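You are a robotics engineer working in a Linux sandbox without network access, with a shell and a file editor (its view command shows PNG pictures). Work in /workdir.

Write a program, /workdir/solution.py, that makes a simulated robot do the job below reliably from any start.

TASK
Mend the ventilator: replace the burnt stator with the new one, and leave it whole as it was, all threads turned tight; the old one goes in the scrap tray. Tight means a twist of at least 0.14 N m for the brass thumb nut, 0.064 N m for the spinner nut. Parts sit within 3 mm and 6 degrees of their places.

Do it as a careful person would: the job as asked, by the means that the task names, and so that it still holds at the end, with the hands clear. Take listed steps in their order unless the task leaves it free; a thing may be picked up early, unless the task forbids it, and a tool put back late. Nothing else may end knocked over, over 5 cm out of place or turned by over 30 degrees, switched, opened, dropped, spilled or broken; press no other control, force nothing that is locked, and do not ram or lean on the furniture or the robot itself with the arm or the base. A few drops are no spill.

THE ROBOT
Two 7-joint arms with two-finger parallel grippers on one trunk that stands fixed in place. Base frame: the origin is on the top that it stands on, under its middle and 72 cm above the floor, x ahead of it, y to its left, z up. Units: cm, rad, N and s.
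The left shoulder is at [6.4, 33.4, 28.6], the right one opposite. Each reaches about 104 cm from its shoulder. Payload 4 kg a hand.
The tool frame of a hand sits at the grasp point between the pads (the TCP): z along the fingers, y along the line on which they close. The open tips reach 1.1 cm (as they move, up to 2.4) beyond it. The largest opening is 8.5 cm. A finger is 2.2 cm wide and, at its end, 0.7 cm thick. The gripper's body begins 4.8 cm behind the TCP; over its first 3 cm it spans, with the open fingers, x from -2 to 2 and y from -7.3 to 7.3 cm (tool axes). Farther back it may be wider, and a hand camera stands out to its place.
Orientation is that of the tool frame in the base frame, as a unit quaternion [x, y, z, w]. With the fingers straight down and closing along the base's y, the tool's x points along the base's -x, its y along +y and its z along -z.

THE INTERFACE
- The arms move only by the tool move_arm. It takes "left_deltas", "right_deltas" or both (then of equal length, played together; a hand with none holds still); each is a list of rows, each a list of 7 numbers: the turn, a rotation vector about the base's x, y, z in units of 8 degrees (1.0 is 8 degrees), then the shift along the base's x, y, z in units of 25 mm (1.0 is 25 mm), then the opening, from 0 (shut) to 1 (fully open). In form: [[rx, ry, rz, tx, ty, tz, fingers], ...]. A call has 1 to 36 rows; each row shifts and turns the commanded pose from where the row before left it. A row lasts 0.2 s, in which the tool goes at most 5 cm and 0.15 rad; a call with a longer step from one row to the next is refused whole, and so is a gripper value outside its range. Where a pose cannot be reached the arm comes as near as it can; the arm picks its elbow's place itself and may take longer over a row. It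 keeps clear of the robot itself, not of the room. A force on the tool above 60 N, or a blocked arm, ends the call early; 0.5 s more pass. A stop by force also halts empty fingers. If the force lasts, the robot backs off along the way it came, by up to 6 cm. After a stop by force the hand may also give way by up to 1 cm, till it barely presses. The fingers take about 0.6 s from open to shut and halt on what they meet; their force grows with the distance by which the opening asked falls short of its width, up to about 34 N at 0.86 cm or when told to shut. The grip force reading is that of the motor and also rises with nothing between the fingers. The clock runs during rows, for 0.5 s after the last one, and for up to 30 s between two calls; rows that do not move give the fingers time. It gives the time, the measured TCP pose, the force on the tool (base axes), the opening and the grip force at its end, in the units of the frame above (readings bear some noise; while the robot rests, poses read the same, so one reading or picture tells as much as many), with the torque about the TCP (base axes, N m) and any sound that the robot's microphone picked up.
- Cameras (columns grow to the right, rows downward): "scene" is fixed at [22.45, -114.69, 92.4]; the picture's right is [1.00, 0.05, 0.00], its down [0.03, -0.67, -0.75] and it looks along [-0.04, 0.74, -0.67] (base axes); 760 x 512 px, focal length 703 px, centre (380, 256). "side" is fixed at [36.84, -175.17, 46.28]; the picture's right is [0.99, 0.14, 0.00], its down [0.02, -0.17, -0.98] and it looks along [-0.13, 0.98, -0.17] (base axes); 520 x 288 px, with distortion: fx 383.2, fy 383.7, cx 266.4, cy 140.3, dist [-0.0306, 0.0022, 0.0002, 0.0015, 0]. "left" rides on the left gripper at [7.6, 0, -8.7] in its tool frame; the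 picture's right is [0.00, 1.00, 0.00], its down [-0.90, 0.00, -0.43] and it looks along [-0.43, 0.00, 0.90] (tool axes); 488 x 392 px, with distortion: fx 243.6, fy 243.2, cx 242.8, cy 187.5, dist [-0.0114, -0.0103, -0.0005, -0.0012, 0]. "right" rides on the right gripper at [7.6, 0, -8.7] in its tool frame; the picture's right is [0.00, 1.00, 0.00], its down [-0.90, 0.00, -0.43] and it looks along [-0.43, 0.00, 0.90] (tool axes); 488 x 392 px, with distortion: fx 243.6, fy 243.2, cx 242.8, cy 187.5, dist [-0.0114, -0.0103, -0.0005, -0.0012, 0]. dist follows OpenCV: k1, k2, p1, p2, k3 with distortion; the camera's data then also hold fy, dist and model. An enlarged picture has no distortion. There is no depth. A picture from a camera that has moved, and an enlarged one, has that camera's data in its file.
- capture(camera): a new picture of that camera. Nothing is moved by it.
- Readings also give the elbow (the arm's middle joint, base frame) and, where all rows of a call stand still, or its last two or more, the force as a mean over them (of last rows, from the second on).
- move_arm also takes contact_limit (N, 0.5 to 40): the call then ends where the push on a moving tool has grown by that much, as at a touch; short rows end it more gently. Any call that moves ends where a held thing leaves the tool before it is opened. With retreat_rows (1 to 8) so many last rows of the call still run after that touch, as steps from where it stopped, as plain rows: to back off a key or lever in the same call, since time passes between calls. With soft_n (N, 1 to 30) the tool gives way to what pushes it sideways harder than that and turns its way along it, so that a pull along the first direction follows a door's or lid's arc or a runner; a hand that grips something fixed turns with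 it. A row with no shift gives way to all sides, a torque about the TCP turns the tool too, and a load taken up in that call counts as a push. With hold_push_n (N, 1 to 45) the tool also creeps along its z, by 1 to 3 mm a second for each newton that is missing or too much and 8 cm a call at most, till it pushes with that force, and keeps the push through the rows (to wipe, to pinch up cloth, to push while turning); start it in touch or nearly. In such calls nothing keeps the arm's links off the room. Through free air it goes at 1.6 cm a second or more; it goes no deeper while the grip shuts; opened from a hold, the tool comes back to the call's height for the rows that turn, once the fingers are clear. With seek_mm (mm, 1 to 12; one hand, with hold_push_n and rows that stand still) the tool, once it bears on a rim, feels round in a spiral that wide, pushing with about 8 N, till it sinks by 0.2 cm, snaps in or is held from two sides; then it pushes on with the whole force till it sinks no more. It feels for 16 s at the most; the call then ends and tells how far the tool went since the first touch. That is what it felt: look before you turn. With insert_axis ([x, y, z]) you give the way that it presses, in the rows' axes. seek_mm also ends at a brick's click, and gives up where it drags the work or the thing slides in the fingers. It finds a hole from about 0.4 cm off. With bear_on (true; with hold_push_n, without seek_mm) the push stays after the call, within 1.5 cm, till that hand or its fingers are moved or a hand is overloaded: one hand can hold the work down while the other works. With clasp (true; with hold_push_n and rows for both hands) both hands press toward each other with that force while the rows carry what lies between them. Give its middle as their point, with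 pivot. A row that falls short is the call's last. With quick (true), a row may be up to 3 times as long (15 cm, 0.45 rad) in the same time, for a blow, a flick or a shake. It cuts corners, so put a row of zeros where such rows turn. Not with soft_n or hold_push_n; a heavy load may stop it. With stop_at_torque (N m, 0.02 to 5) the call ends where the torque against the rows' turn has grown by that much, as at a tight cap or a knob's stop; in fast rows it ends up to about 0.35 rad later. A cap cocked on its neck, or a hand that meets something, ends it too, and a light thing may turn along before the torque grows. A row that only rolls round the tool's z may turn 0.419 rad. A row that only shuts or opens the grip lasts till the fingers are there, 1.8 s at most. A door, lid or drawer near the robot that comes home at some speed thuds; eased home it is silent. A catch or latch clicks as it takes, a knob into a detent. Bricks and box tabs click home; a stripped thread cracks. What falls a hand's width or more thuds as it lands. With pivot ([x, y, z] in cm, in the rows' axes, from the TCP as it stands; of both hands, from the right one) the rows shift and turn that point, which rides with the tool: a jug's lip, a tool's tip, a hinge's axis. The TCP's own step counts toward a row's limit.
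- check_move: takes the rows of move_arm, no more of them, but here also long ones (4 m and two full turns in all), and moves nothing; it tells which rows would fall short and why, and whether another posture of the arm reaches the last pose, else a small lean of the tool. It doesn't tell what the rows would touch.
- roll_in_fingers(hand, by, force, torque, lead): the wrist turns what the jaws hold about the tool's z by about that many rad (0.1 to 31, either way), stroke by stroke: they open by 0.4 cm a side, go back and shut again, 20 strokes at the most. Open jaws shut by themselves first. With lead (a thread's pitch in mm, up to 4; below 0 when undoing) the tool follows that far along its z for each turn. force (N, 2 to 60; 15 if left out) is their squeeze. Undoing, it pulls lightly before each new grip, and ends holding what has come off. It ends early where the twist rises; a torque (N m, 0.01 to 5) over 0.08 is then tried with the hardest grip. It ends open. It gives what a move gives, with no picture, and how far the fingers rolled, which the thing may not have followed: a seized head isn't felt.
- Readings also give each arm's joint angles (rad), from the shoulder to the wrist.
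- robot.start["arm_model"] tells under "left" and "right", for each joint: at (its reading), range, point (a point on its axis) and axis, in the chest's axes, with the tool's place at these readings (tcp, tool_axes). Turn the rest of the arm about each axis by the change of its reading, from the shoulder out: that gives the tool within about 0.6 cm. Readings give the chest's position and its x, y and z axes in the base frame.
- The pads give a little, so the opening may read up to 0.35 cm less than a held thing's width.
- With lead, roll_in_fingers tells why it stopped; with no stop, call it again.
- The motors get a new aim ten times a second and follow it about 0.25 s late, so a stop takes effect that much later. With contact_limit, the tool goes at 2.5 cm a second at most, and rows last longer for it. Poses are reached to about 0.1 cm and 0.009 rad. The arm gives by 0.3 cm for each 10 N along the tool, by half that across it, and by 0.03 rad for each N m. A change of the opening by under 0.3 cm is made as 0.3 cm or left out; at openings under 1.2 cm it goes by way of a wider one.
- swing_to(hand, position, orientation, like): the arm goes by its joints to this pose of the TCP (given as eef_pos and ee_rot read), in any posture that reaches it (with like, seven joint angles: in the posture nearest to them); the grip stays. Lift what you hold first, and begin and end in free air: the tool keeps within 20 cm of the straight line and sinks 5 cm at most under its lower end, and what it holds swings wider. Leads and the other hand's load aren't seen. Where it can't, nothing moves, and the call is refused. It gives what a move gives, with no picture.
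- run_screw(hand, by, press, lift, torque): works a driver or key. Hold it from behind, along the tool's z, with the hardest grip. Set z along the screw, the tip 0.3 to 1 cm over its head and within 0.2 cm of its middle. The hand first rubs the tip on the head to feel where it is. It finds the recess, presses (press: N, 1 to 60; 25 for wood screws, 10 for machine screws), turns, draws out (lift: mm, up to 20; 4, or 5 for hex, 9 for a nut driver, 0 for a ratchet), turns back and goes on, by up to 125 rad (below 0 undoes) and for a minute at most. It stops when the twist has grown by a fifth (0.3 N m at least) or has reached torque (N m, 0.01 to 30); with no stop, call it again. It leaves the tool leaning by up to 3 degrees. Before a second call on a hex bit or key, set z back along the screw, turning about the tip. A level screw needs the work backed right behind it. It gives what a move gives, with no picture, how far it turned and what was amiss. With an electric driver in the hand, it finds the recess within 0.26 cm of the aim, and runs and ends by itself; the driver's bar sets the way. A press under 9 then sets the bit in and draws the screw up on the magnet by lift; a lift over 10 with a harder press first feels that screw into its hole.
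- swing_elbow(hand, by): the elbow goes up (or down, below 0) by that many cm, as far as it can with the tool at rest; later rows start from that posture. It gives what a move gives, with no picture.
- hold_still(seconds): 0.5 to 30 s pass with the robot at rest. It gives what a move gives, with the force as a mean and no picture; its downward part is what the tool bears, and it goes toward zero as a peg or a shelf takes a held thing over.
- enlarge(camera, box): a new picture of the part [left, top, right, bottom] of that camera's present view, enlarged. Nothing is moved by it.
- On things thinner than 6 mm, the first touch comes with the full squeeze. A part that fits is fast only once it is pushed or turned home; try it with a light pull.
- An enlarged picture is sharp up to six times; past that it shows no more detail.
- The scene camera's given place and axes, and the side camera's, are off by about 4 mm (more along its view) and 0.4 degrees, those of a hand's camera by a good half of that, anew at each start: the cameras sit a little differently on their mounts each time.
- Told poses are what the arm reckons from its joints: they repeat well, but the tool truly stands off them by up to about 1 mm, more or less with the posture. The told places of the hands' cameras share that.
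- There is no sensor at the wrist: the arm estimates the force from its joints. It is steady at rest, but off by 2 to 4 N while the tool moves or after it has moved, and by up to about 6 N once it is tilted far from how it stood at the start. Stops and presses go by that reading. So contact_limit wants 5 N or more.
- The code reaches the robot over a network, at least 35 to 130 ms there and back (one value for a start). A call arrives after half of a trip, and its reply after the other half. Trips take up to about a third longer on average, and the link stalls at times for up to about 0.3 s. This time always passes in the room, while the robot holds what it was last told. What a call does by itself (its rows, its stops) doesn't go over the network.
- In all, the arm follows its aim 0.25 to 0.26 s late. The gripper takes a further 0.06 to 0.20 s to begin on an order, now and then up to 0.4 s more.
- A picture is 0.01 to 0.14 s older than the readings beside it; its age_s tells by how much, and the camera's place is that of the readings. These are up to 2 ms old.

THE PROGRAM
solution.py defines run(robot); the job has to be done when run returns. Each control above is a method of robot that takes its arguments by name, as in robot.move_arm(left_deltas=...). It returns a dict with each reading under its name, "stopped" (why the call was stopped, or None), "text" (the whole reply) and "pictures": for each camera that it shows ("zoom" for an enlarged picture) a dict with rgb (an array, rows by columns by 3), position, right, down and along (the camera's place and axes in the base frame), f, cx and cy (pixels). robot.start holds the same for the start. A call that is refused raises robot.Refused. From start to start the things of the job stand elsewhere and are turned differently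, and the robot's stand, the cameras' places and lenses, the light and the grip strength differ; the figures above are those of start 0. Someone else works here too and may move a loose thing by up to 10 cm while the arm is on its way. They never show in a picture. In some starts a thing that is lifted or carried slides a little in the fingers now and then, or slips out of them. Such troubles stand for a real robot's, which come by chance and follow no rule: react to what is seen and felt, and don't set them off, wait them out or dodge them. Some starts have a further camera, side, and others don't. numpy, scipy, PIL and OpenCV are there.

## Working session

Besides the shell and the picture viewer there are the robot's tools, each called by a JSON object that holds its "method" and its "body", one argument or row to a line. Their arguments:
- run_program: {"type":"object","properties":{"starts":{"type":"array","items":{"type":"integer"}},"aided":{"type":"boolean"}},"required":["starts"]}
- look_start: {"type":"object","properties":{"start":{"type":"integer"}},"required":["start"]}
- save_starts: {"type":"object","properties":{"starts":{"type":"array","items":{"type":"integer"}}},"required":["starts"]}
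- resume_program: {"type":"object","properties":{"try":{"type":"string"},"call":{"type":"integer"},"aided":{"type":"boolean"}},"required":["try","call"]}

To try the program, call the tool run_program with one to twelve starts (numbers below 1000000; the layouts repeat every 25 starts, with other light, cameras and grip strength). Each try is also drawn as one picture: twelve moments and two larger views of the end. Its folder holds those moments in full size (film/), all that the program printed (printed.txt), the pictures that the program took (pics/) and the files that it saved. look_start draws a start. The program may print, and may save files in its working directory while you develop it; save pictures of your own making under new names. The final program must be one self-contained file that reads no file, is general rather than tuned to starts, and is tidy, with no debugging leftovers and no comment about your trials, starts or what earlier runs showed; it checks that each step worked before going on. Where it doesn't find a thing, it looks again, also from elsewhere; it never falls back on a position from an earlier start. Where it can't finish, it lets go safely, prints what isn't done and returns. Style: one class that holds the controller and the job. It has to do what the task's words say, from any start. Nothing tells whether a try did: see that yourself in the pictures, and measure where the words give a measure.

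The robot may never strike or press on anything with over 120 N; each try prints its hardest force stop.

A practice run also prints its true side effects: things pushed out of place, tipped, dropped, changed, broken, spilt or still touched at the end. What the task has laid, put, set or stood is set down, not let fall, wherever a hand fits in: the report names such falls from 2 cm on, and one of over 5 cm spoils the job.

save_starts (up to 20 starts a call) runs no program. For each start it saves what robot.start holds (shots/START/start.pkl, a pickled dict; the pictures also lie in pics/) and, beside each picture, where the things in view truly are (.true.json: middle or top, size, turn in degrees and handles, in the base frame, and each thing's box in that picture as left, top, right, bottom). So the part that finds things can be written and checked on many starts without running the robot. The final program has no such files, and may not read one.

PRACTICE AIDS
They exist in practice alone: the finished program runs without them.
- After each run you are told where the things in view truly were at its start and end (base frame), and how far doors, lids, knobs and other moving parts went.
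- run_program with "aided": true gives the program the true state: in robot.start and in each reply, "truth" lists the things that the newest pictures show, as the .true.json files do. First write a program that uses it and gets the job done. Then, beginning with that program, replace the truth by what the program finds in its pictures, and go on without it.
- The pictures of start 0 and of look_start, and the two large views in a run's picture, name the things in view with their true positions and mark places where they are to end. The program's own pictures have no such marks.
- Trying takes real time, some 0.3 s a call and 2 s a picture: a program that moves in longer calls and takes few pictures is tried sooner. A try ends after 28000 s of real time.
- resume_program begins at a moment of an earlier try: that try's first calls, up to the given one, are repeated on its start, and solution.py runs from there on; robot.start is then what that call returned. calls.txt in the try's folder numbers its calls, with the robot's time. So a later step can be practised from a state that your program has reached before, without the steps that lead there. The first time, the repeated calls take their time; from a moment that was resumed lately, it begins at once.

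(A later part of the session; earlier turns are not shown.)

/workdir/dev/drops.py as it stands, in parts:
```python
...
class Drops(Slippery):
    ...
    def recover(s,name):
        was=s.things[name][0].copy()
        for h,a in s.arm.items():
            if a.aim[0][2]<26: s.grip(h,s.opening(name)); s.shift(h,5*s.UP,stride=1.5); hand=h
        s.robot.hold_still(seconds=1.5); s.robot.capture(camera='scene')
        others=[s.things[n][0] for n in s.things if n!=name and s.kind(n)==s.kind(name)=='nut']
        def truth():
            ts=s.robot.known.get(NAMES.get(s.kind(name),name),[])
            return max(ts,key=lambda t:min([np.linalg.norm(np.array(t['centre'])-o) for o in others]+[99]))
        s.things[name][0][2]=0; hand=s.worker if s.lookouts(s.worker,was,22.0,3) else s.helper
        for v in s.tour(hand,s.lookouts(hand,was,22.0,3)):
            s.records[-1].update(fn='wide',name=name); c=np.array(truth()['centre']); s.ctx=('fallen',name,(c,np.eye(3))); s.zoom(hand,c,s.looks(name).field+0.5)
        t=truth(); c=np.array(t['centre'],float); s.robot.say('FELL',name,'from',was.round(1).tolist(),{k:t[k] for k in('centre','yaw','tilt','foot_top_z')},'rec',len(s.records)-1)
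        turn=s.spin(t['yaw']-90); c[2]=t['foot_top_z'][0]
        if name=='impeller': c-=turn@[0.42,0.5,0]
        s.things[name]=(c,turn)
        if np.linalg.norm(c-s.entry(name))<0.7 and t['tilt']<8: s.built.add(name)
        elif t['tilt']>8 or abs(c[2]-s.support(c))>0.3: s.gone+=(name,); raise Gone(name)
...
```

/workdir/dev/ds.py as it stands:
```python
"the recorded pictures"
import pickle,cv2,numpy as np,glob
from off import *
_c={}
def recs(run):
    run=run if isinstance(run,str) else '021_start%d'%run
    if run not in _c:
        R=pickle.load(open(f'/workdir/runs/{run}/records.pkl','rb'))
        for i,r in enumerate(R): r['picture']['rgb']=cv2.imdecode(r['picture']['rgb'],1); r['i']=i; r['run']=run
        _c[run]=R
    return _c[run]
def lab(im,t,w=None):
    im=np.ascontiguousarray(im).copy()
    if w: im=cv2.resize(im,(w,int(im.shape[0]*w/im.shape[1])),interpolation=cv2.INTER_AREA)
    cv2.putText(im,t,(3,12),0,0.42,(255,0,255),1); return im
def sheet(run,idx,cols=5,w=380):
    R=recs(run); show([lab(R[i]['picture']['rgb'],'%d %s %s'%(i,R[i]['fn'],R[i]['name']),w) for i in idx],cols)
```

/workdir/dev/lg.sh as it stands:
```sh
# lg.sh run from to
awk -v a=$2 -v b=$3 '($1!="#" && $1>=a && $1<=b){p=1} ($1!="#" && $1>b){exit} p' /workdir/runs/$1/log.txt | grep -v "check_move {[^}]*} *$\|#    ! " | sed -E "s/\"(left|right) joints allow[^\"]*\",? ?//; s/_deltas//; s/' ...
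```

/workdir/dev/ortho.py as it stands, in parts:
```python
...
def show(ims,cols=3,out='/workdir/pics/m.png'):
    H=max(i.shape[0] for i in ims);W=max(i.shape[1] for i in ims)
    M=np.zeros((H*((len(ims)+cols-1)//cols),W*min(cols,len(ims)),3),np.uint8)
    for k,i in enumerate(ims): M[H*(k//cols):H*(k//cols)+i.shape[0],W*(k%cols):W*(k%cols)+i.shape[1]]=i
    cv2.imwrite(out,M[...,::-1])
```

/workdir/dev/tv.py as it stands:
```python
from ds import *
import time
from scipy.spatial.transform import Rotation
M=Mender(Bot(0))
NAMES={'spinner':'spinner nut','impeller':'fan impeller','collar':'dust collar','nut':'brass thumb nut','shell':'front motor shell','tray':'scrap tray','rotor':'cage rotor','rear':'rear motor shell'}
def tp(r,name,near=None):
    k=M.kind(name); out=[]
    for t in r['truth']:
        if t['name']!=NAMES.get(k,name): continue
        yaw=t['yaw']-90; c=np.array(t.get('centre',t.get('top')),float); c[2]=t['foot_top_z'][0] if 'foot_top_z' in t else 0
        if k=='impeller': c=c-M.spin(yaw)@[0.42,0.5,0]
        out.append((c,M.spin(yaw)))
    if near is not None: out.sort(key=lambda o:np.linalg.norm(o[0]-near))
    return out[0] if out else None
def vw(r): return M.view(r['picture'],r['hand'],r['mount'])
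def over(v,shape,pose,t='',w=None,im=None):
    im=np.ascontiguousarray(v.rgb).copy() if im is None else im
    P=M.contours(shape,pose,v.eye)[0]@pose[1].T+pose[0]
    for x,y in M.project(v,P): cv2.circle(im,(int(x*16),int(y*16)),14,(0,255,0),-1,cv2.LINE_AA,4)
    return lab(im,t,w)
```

```bash
cd /workdir; for s in 35 36 37 49; do echo == $s; grep -h "FORCED\|FELL\|caught\|search\|REFUSED" runs/024_start$s/printed.txt | sed "s/'centre': //; s/'//g; s/foot_top_z/z/; s/, /,/g" | awk '/FORCED/{printf "%s ", $0; next}{sub(/^.* from [^ ]* /,"-> ");print}' | cut -c1-170; done; grep -n "hardest" runs/024_start37/log.txt | head -2 | cut -c1-400
```

```text
== 35
[200 331s] FORCED spinner at [19.6,-17.0,15.1] speed 10 -> {[15.5,-25.9,1.2],yaw: -90.0,tilt: 0,z: [0.0,2.3]} rec 32
[242 389s] FORCED impeller at [19.2,-14.8,13.9] speed 0 -> {[19.3,-14.3,12.1],yaw: 115.0,tilt: 0,z: [10.4,13.8]} rec 40
[289 456s] FORCED impeller at [26.0,-5.1,20.0] speed 10 -> {[28.6,-4.1,2.7],yaw: 109.0,tilt: 24,z: [-2.5,8.0]} rec 48
[326 515s] FORCED collar at [19.2,-14.8,10.7] speed 2 -> {[19.2,-15.0,9.5],yaw: 100.0,tilt: 0,z: [8.8,10.2]} rec 55
[364 574s] FORCED collar at [19.2,-14.7,12.6] speed 2 -> {[19.2,-15.0,9.5],yaw: 117.0,tilt: 0,z: [8.8,10.2]} rec 62
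[453 783s] FORCED first nut at [21.9,-17.9,12.1] speed 6 -> {[14.6,-121.8,-70.9],yaw: -98.0,tilt: 90,z: [-72.4,-69.4]} rec 73
== 36
[200 312s] FORCED spinner at [23.8,-0.9,14.6] speed 7 -> {[24.0,-5.3,1.2],yaw: -37.0,tilt: 180,z: [0.0,2.3]} rec 33
[241 364s] FORCED impeller at [19.1,-14.8,15.0] speed 0 -> {[19.2,-14.3,12.1],yaw: 119.0,tilt: 0,z: [10.4,13.8]} rec 41
[285 422s] FORCED impeller at [20.5,-13.4,16.0] speed 11 -> {[23.5,-4.1,4.1],yaw: 97.0,tilt: 26,z: [-2.9,11.2]} rec 49
[324 477s] FORCED collar at [19.1,-14.9,10.6] speed 2 -> {[19.1,-15.0,9.5],yaw: 93.0,tilt: 0,z: [8.8,10.2]} rec 56
[370 538s] FORCED collar at [17.4,-15.4,14.9] speed 9 -> {[-2.2,-21.1,1.1],yaw: 12.0,tilt: 90,z: [-0.4,2.5]} rec 63
[437 707s] FORCED first nut at [8.9,-12.8,8.5] speed 9 -> {[9.0,-13.2,0.9],yaw: 154.0,tilt: 0,z: [0.0,1.8]} rec 71
-> {[16.2,-12.0,8.7],yaw: -5.0,tilt: 0,z: [7.8,9.6]} rec 79
[559 953s] FORCED shell at [19.1,-14.9,13.5] speed 2 -> {[19.1,-15.0,7.0],yaw: 90.0,tilt: 0,z: [5.2,8.8]} rec 89
[597 1010s] FORCED shell at [19.0,-14.9,13.5] speed 2 -> {[19.1,-15.0,7.0],yaw: 90.0,tilt: 0,z: [5.2,8.8]} rec 96
[654 1098s] search tray
[679 1131s] FORCED burnt stator at [19.2,-14.9,7.0] speed 2 -> {[19.2,-14.9,4.3],yaw: 90.0,tilt: 0,z: [2.2,6.5]} rec 108
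[715 1183s] search tray
[744 1233s] FORCED burnt stator at [19.2,-15.0,4.2] speed 2 -> {[19.2,-14.9,4.3],yaw: 90.0,tilt: 0,z: [2.2,6.5]} rec 117
[780 1286s] search tray
[841 1380s] FORCED new stator at [19.5,-33.4,4.2] speed 3 -> {[19.1,-34.1,2.2],yaw: -87.0,tilt: 0,z: [0.0,4.3]} rec 131
[920 1502s] FORCED new stator at [19.6,-32.9,8.3] speed 8 -> {[19.1,-34.1,2.2],yaw: -87.0,tilt: 0,z: [0.0,4.3]} rec 141
[1051 1684s] FORCED shell at [2.7,-14.9,5.3] speed 9 -> {[19.1,-15.0,7.0],yaw: 90.0,tilt: 0,z: [5.2,8.8]} rec 157
-> {[16.2,-12.0,8.7],yaw: -5.0,tilt: 0,z: [7.8,9.6]} rec 165
[1152 1804s] FORCED first nut at [22.1,-17.8,15.2] speed 0 -> {[9.0,-13.2,0.9],yaw: 154.0,tilt: 0,z: [0.0,1.8]} rec 174
[1210 1872s] FORCED first nut at [10.9,-13.2,7.8] speed 9 -> {[9.0,-13.2,0.9],yaw: 154.0,tilt: 0,z: [0.0,1.8]} rec 186
[1266 1941s] search first nut
== 37
[196 319s] FORCED spinner at [22.6,-8.7,12.8] speed 9 -> {[26.7,-13.9,1.6],yaw: 31.0,tilt: 90,z: [-0.6,3.8]} rec 31
[240 378s] FORCED impeller at [18.5,-23.5,16.0] speed 9 -> {[22.7,-15.7,4.7],yaw: 86.0,tilt: 35,z: [-3.8,13.1]} rec 39
[284 435s] FORCED collar at [19.1,-25.0,13.3] speed 2 -> {[19.1,-25.0,9.5],yaw: 95.0,tilt: 0,z: [8.8,10.2]} rec 46
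[338 510s] FORCED collar at [19.0,-25.0,14.9] speed 0 -> {[19.2,-24.9,9.5],yaw: 96.0,tilt: 0,z: [8.8,10.2]} rec 53
[447 734s] FORCED first nut at [14.4,-20.3,18.2] speed 8 -> {[-4.8,-4.9,1.0],yaw: -19.0,tilt: 54,z: [-0.7,2.7]} rec 64
[521 912s] FORCED second nut at [14.4,-21.5,14.3] speed 5 -> {[21.1,-49.0,1.1],yaw: 73.0,tilt: 90,z: [-0.5,2.6]} rec 72
[569 980s] FORCED shell at [19.2,-25.1,14.8] speed 0 -> {[19.3,-25.0,7.0],yaw: 90.0,tilt: 0,z: [5.2,8.8]} rec 79
[614 1040s] FORCED shell at [19.1,-25.2,7.2] speed 2 -> {[19.3,-25.0,7.0],yaw: 90.0,tilt: 0,z: [5.2,8.8]} rec 86
[677 1129s] search tray
[702 1167s] search tray
[728 1211s] search tray
[754 1256s] search tray
[780 1299s] search tray
[806 1342s] search tray
[834 1387s] FORCED burnt stator at [18.9,-24.8,8.5] speed 2 -> {[19.2,-25.0,4.3],yaw: 90.0,tilt: 0,z: [2.2,6.5]} rec 113
[870 1443s] search tray
[898 1492s] FORCED burnt stator at [18.7,-25.0,10.4] speed 6 -> {[19.2,-24.9,4.3],yaw: 90.0,tilt: 0,z: [2.2,6.5]} rec 122
[938 1549s] search tray
-> {[19.3,-25.0,4.3],yaw: 90.0,tilt: 0,z: [2.2,6.5]} rec 131
[1000 1648s] search tray
[1074 1751s] FORCED new stator at [26.5,-36.2,11.7] speed 0 -> {[144.0,33.3,-66.9],yaw: -52.0,tilt: 117,z: [-72.0,-61.9]} rec 145
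[1121 1809s] FORCED shell at [-2.7,-20.5,5.6] speed 8 -> {[-2.7,-20.4,1.8],yaw: 90.0,tilt: 0,z: [0.0,3.6]} rec 152
[1171 1879s] FORCED shell at [14.9,-12.4,23.4] speed 10 -> {[-2.7,-20.4,1.8],yaw: 90.0,tilt: 0,z: [0.0,3.6]} rec 160
[1216 1942s] FORCED collar at [19.6,-20.6,18.8] speed 10 -> {[7.6,-19.0,0.7],yaw: 155.0,tilt: 0,z: [0.0,1.4]} rec 167
[1266 2005s] search collar
    self.search(name)
  File "solution.py",line 1012,in search
== 49
[183 286s] FORCED spinner at [18.3,24.5,14.8] speed 5 -> {[19.2,24.9,15.2],yaw: -55.0,tilt: 0,z: [14.1,16.4]} rec 29
[234 346s] FORCED spinner at [6.7,16.6,14.6] speed 8 -> {[8.3,21.6,1.4],yaw: 56.0,tilt: 132,z: [-0.9,3.6]} rec 37
[279 401s] FORCED impeller at [19.3,24.9,13.7] speed 0 -> {[19.2,25.6,12.1],yaw: 125.0,tilt: 0,z: [10.3,13.9]} rec 45
[332 466s] FORCED impeller at [20.3,23.3,14.9] speed 10 -> {[20.1,22.6,11.3],yaw: 142.0,tilt: 67,z: [0.7,21.9]} rec 53
[406 544s] FORCED collar at [19.8,21.7,15.0] speed 8 -> {[19.8,22.6,8.1],yaw: 64.0,tilt: 0,z: [7.4,8.8]} rec 63
1830:1593 2416.0 move_arm {'right_deltas': 12} p[-0.39, -59.94, 22.47] yaw70 F[0.4, -0.3, -1.9] T[0.25, -0.04, -0.02] gap8.51 q[0.04, -0.52, 1.35, 2.16, 0.6, 1.18, 2.26] ['the right upper arm leant on something, up to 61 N', 'hardest press of base, trunk or arm so far: 59 N', 'stops so far: 1', 'stopped in row 12 (right hand): the arm was blocked (upper arm on something outside); the commanded pos
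1831:#    ! move_arm ['the right upper arm leant on something, up to 61 N', 'hardest press of base, trunk or arm so far: 59 N', 'stops so far: 1', 'stopped in row 12 (right hand): the arm was blocked (upper arm on something outside); the commanded pose is now the measured one']
```

```bash
cd /workdir; sh dev/lg.sh 024_start35 497 500 330; for r in 024_start36 024_start37; do echo == $r; for n in $(grep "left the tool" runs/$r/log.txt | grep -v '^#' | cut -d' ' -f1); do sh dev/lg.sh $r $((n-2)) $((n)) 250; echo; done; done | head -40; sh dev/lg.sh 024_start37 1070 1077 250;  sh dev/lg.sh 024_start37 660 678 200
```

```text
497 907.5 move_arm {left: 36} p[16.14,-12.56,11.72] yaw267 F[0.3,-0.7,2.9] T[0.03,0.08,-0.03] gap2.87 q[1.2,0.6,-0.22,1.71,0.16,0.85,0.14] 
498 921.3 move_arm {left: 36} p[16.09,-12.49,11.83] yaw3 F[0.4,2.2,0.8] T[-0.06,0.26,0.19] gap2.87 q[1.96,0.76,1.0,1.74,-0.73,1.05,-0.75] 
499 924.7 move_arm {left: 34} p[16.34,-12.59,12.16] yaw-61 F[1.7,0.1,2.6] T[-0.02,0.4,-0.01] gap1.45 q[1.48,0.58,0.19,1.72,-0.13,0.85,-0.16] [stopped in row 7 (left hand): the held thing left the tool; the commanded pose is now the measured one]
# FAILED RuntimeError(the hand was stopped while turning the second nut)
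== 024_start36
496 870.5 move_arm {left: 1} p[16.23,-12.0,11.55] yaw-46 F[1.0,1.0,0.5] T[-0.26,0.33,-0.09] gap2.20 q[1.35,0.58,-0.0,1.74,0.01,0.83,-0.56] 
497 871.9 move_arm {left: 4} p[16.28,-11.95,12.72] yaw-46 F[2.4,0.3,-0.8] T[-0.1,0.11,-0.01] gap2.20 q[1.35,0.56,-0.0,1.72,0.01,0.86,-0.56] 
498 873.6 move_arm {left: 5} p[16.22,-11.97,18.81] yaw-46 F[1.9,-0.8,-0.9] T[0.14,0.36,0.0] gap0.96 q[1.36,0.47,0.02,1.64,-0.0,1.03,-0.55] [stopped in row 5 (left hand): the held thing left the tool; the commanded pose is now the measured one]

1098 1743.2 move_arm {left: 4} p[9.14,-8.5,7.18] yaw-36 F[1.9,-0.8,-2.3] T[-0.04,0.59,0.02] gap2.20 q[1.6,0.58,0.15,1.94,-0.14,0.62,-0.73] 
# insert left -44.94
1100 1745.0 move_arm {left: 7} p[14.11,-11.66,15.36] yaw-43 F[1.3,1.3,-1.5] T[-0.23,0.28,0.01] gap0.93 q[1.47,0.5,0.12,1.72,-0.09,0.92,-0.56] [stopped in row 6 (left hand): the held thing left the tool; the commanded pose is now the measured one]

== 024_start37
964 1592.8 move_arm {right: 1} p[20.92,-24.98,5.25] yaw179 F[0.0,0.5,-1.0] T[0.21,0.42,0.16] gap8.51 q[-0.1,1.06,-0.4,1.9,0.08,1.26,2.76] 
965 1593.8 move_arm {right: 1} p[20.94,-24.98,5.26] yaw179 F[-0.4,0.5,-1.5] T[0.13,0.6,0.18] gap7.39 q[-0.1,1.06,-0.4,1.9,0.08,1.26,2.76] 
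966 1598.2 move_arm {right: 20} p[20.89,-24.95,12.11] yaw179 F[-1.2,0.6,-0.1] T[0.19,0.19,-0.03] gap6.24 q[-0.12,0.9,-0.45,1.93,0.02,1.39,2.75] [stopped in row 20 (right hand): the held thing left the tool; the commanded pose is now the measured one]

1070 1747.2 move_arm {right: 1} p[20.78,-55.74,3.05] yaw74 F[0.5,0.4,-0.8] T[0.17,0.1,0.15] gap8.51 q[-1.6,1.13,-0.28,1.66,-0.19,1.34,2.78] 
1071 1748.4 move_arm {right: 1} p[20.78,-55.74,3.05] yaw74 F[-1.0,0.7,-0.3] T[0.21,0.09,0.03] gap7.39 q[-1.6,1.13,-0.28,1.66,-0.19,1.34,2.78] 
1072 1749.8 move_arm {right: 4} p[20.79,-55.71,7.02] yaw74 F[-1.5,1.4,-6.7] T[-0.1,-0.01,-0.2] gap7.39 q[-1.61,1.04,-0.3,1.68,-0.2,1.39,2.75] 
# insert right 180.02
1073 1751.0 swing_elbow {hand: right,by: 25.0} p[20.81,-55.72,7.04] yaw74 F[-1.3,0.0,-7.4] T[0.12,-0.07,-0.08] gap7.39 q[-1.53,1.02,-0.18,1.69,-0.27,1.41,2.84] [right hand out of reach,approached as far as the arm can: row 1]
# FORCED new stator at [26.5,-36.2,11.7] speed 0
1075 1754.2 move_arm {right: 12} p[27.84,-37.45,14.77] yaw129 F[-1.4,-0.2,-1.2] T[0.27,0.06,-0.06] gap8.45 q[-0.91,0.89,-0.51,1.79,-0.06,1.49,2.66] [heard: thud,thud]
1076 1755.5 move_arm {right: 1} p[27.84,-37.45,14.77] yaw129 F[-1.4,-0.1,-1.3] T[0.27,0.06,-0.06] gap6.24 q[-0.91,0.89,-0.51,1.79,-0.06,1.49,2.66] [heard: thud]
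1077 1756.5 move_arm {right: 1} p[27.84,-37.45,14.77] yaw129 F[-1.5,0.0,-1.2] T[0.26,0.06,-0.06] gap8.51 q[-0.91,0.89,-0.51,1.79,-0.06,1.49,2.66] 
660 1102.6 move_arm {left: 14,contact_limit: 9} p[19.62,-24.82,10.35] yaw45 F[1.2,-0.1,0.3] T[0.01,0.24,0.01] gap3.53 q[1.55,0.88,0.44,1.22,-0.37,1.12,-1.87] 
661 1103.7 move_arm {left: 1} p[19.59,-24.82,10.39] yaw45 F[-0.1,0.7,0.9] T[-0.08,0.16,-0.01] gap2.11 q[1.55,0.88,0.44,1.22,-0.37,1.13,-1.87] 
662 1109.7 move_arm {left: 26} p[19.66,-24.86,19.2] yaw45 F[0.0,0.5,-2.0] T[-0.1,-0.03,0.04] gap2.11 q[1.54,0.79,0.45,1.09,-0.33,1.33,-1.91] 
663 1110.5 move_arm {left: 1} p[19.66,-24.83,20.29] yaw45 F[0.3,0.9,-2.7] T[-0.12,0.16,-0.04] gap2.11 q[1.54,0.78,0.45,1.07,-0.32,1.36,-1.92] 
# set_down left [-3.0,-20.5,0.0] 45.0
664 1111.8 swing_elbow {hand: left,by: 25.0} p[19.68,-24.83,20.3] yaw45 F[-1.1,-0.8,-2.3] T[0.09,-0.02,-0.01] gap2.11 q[1.46,0.77,0.28,1.07,-0.2,1.34,-1.99] [left hand out of reach,approached as far a
666 1115.0 move_arm {left: 12} p[0.5,-13.17,20.03] yaw44 F[0.4,0.4,-1.8] T[-0.09,0.13,0.01] gap2.11 q[1.86,0.47,0.26,1.61,-0.13,1.07,-2.34] 
668 1117.2 move_arm {left: 7} p[-2.53,-20.27,9.9] yaw44 F[0.7,-0.4,-1.4] T[0.07,0.21,0.05] gap2.11 q[1.86,0.75,0.22,1.46,-0.19,0.95,-2.35] 
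669 1118.1 swing_elbow {hand: left,by: 25.0} p[-2.53,-20.25,9.97] yaw44 F[0.1,0.3,-1.9] T[-0.02,0.11,0.05] gap2.11 q[1.86,0.75,0.22,1.46,-0.19,0.95,-2.35] [left hand out of reach,approached as far as 
670 1119.2 hold_still {seconds: 0.5} 
671 1119.2 enlarge {camera: left,box: [114,124,369,329]} [1.89 times; it has an f,cx and cy of its own]
#    held shell True 0.51 moved [-0.01,-0.06,0.0] tilt 0.1 err [0.07,0.02,-0.02] -0.2 tilt 0 rec 88
672 1121.0 move_arm {left: 2,contact_limit: 9} p[-2.47,-20.14,8.92] yaw44 F[-0.6,-0.3,-0.2] T[0.09,-0.14,0.05] gap2.11 q[1.85,0.76,0.22,1.48,-0.19,0.93,-2.35] 
673 1123.7 move_arm {left: 10,contact_limit: 6} p[-2.5,-20.19,5.16] yaw44 F[-0.4,1.7,2.6] T[-0.1,-0.17,0.01] gap2.11 q[1.81,0.82,0.15,1.5,-0.15,0.84,-2.38] 
674 1125.3 move_arm {left: 1} p[-2.5,-20.17,5.15] yaw44 F[-0.2,-0.1,-1.4] T[0.02,-0.05,-0.03] gap3.46 q[1.81,0.82,0.15,1.5,-0.15,0.84,-2.38] 
675 1127.5 move_arm {left: 8} p[-2.48,-20.18,15.93] yaw44 F[0.6,0.4,-0.6] T[-0.09,0.19,-0.05] gap3.46 q[1.82,0.67,0.17,1.4,-0.12,1.09,-2.4] 
676 1128.7 hold_still {seconds: 0.5} 
677 1128.7 enlarge {camera: left,box: [163,97,323,225]} [3.04 times; it has an f,cx and cy of its own]
#    inspect shell True 0.68 [-2.7,-20.4,0.0] err [-0.0,0.0,0.0] -0.3 tilt 0  rec 89
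# search tray
```

```bash
cd /workdir/dev; cat > t15.py <<'E'
from tv import *
ims=[]
for run,i in (('35',48),('36',33),('36',49),('36',63),('37',31),('37',39),('37',64),('37',72),('49',37),('49',53),('49',63)):
    R=recs('024_start'+run); rs=[r for r in R[i-6:i+1] if r['fn']=='fallen']
    ims+=[lab(r['picture']['rgb'],'%s %d'%(run,r['i']),250) for r in (rs+rs+rs)[:3]]
show(ims,6)
E
python3 t15.py
```

```text
(no output)
```

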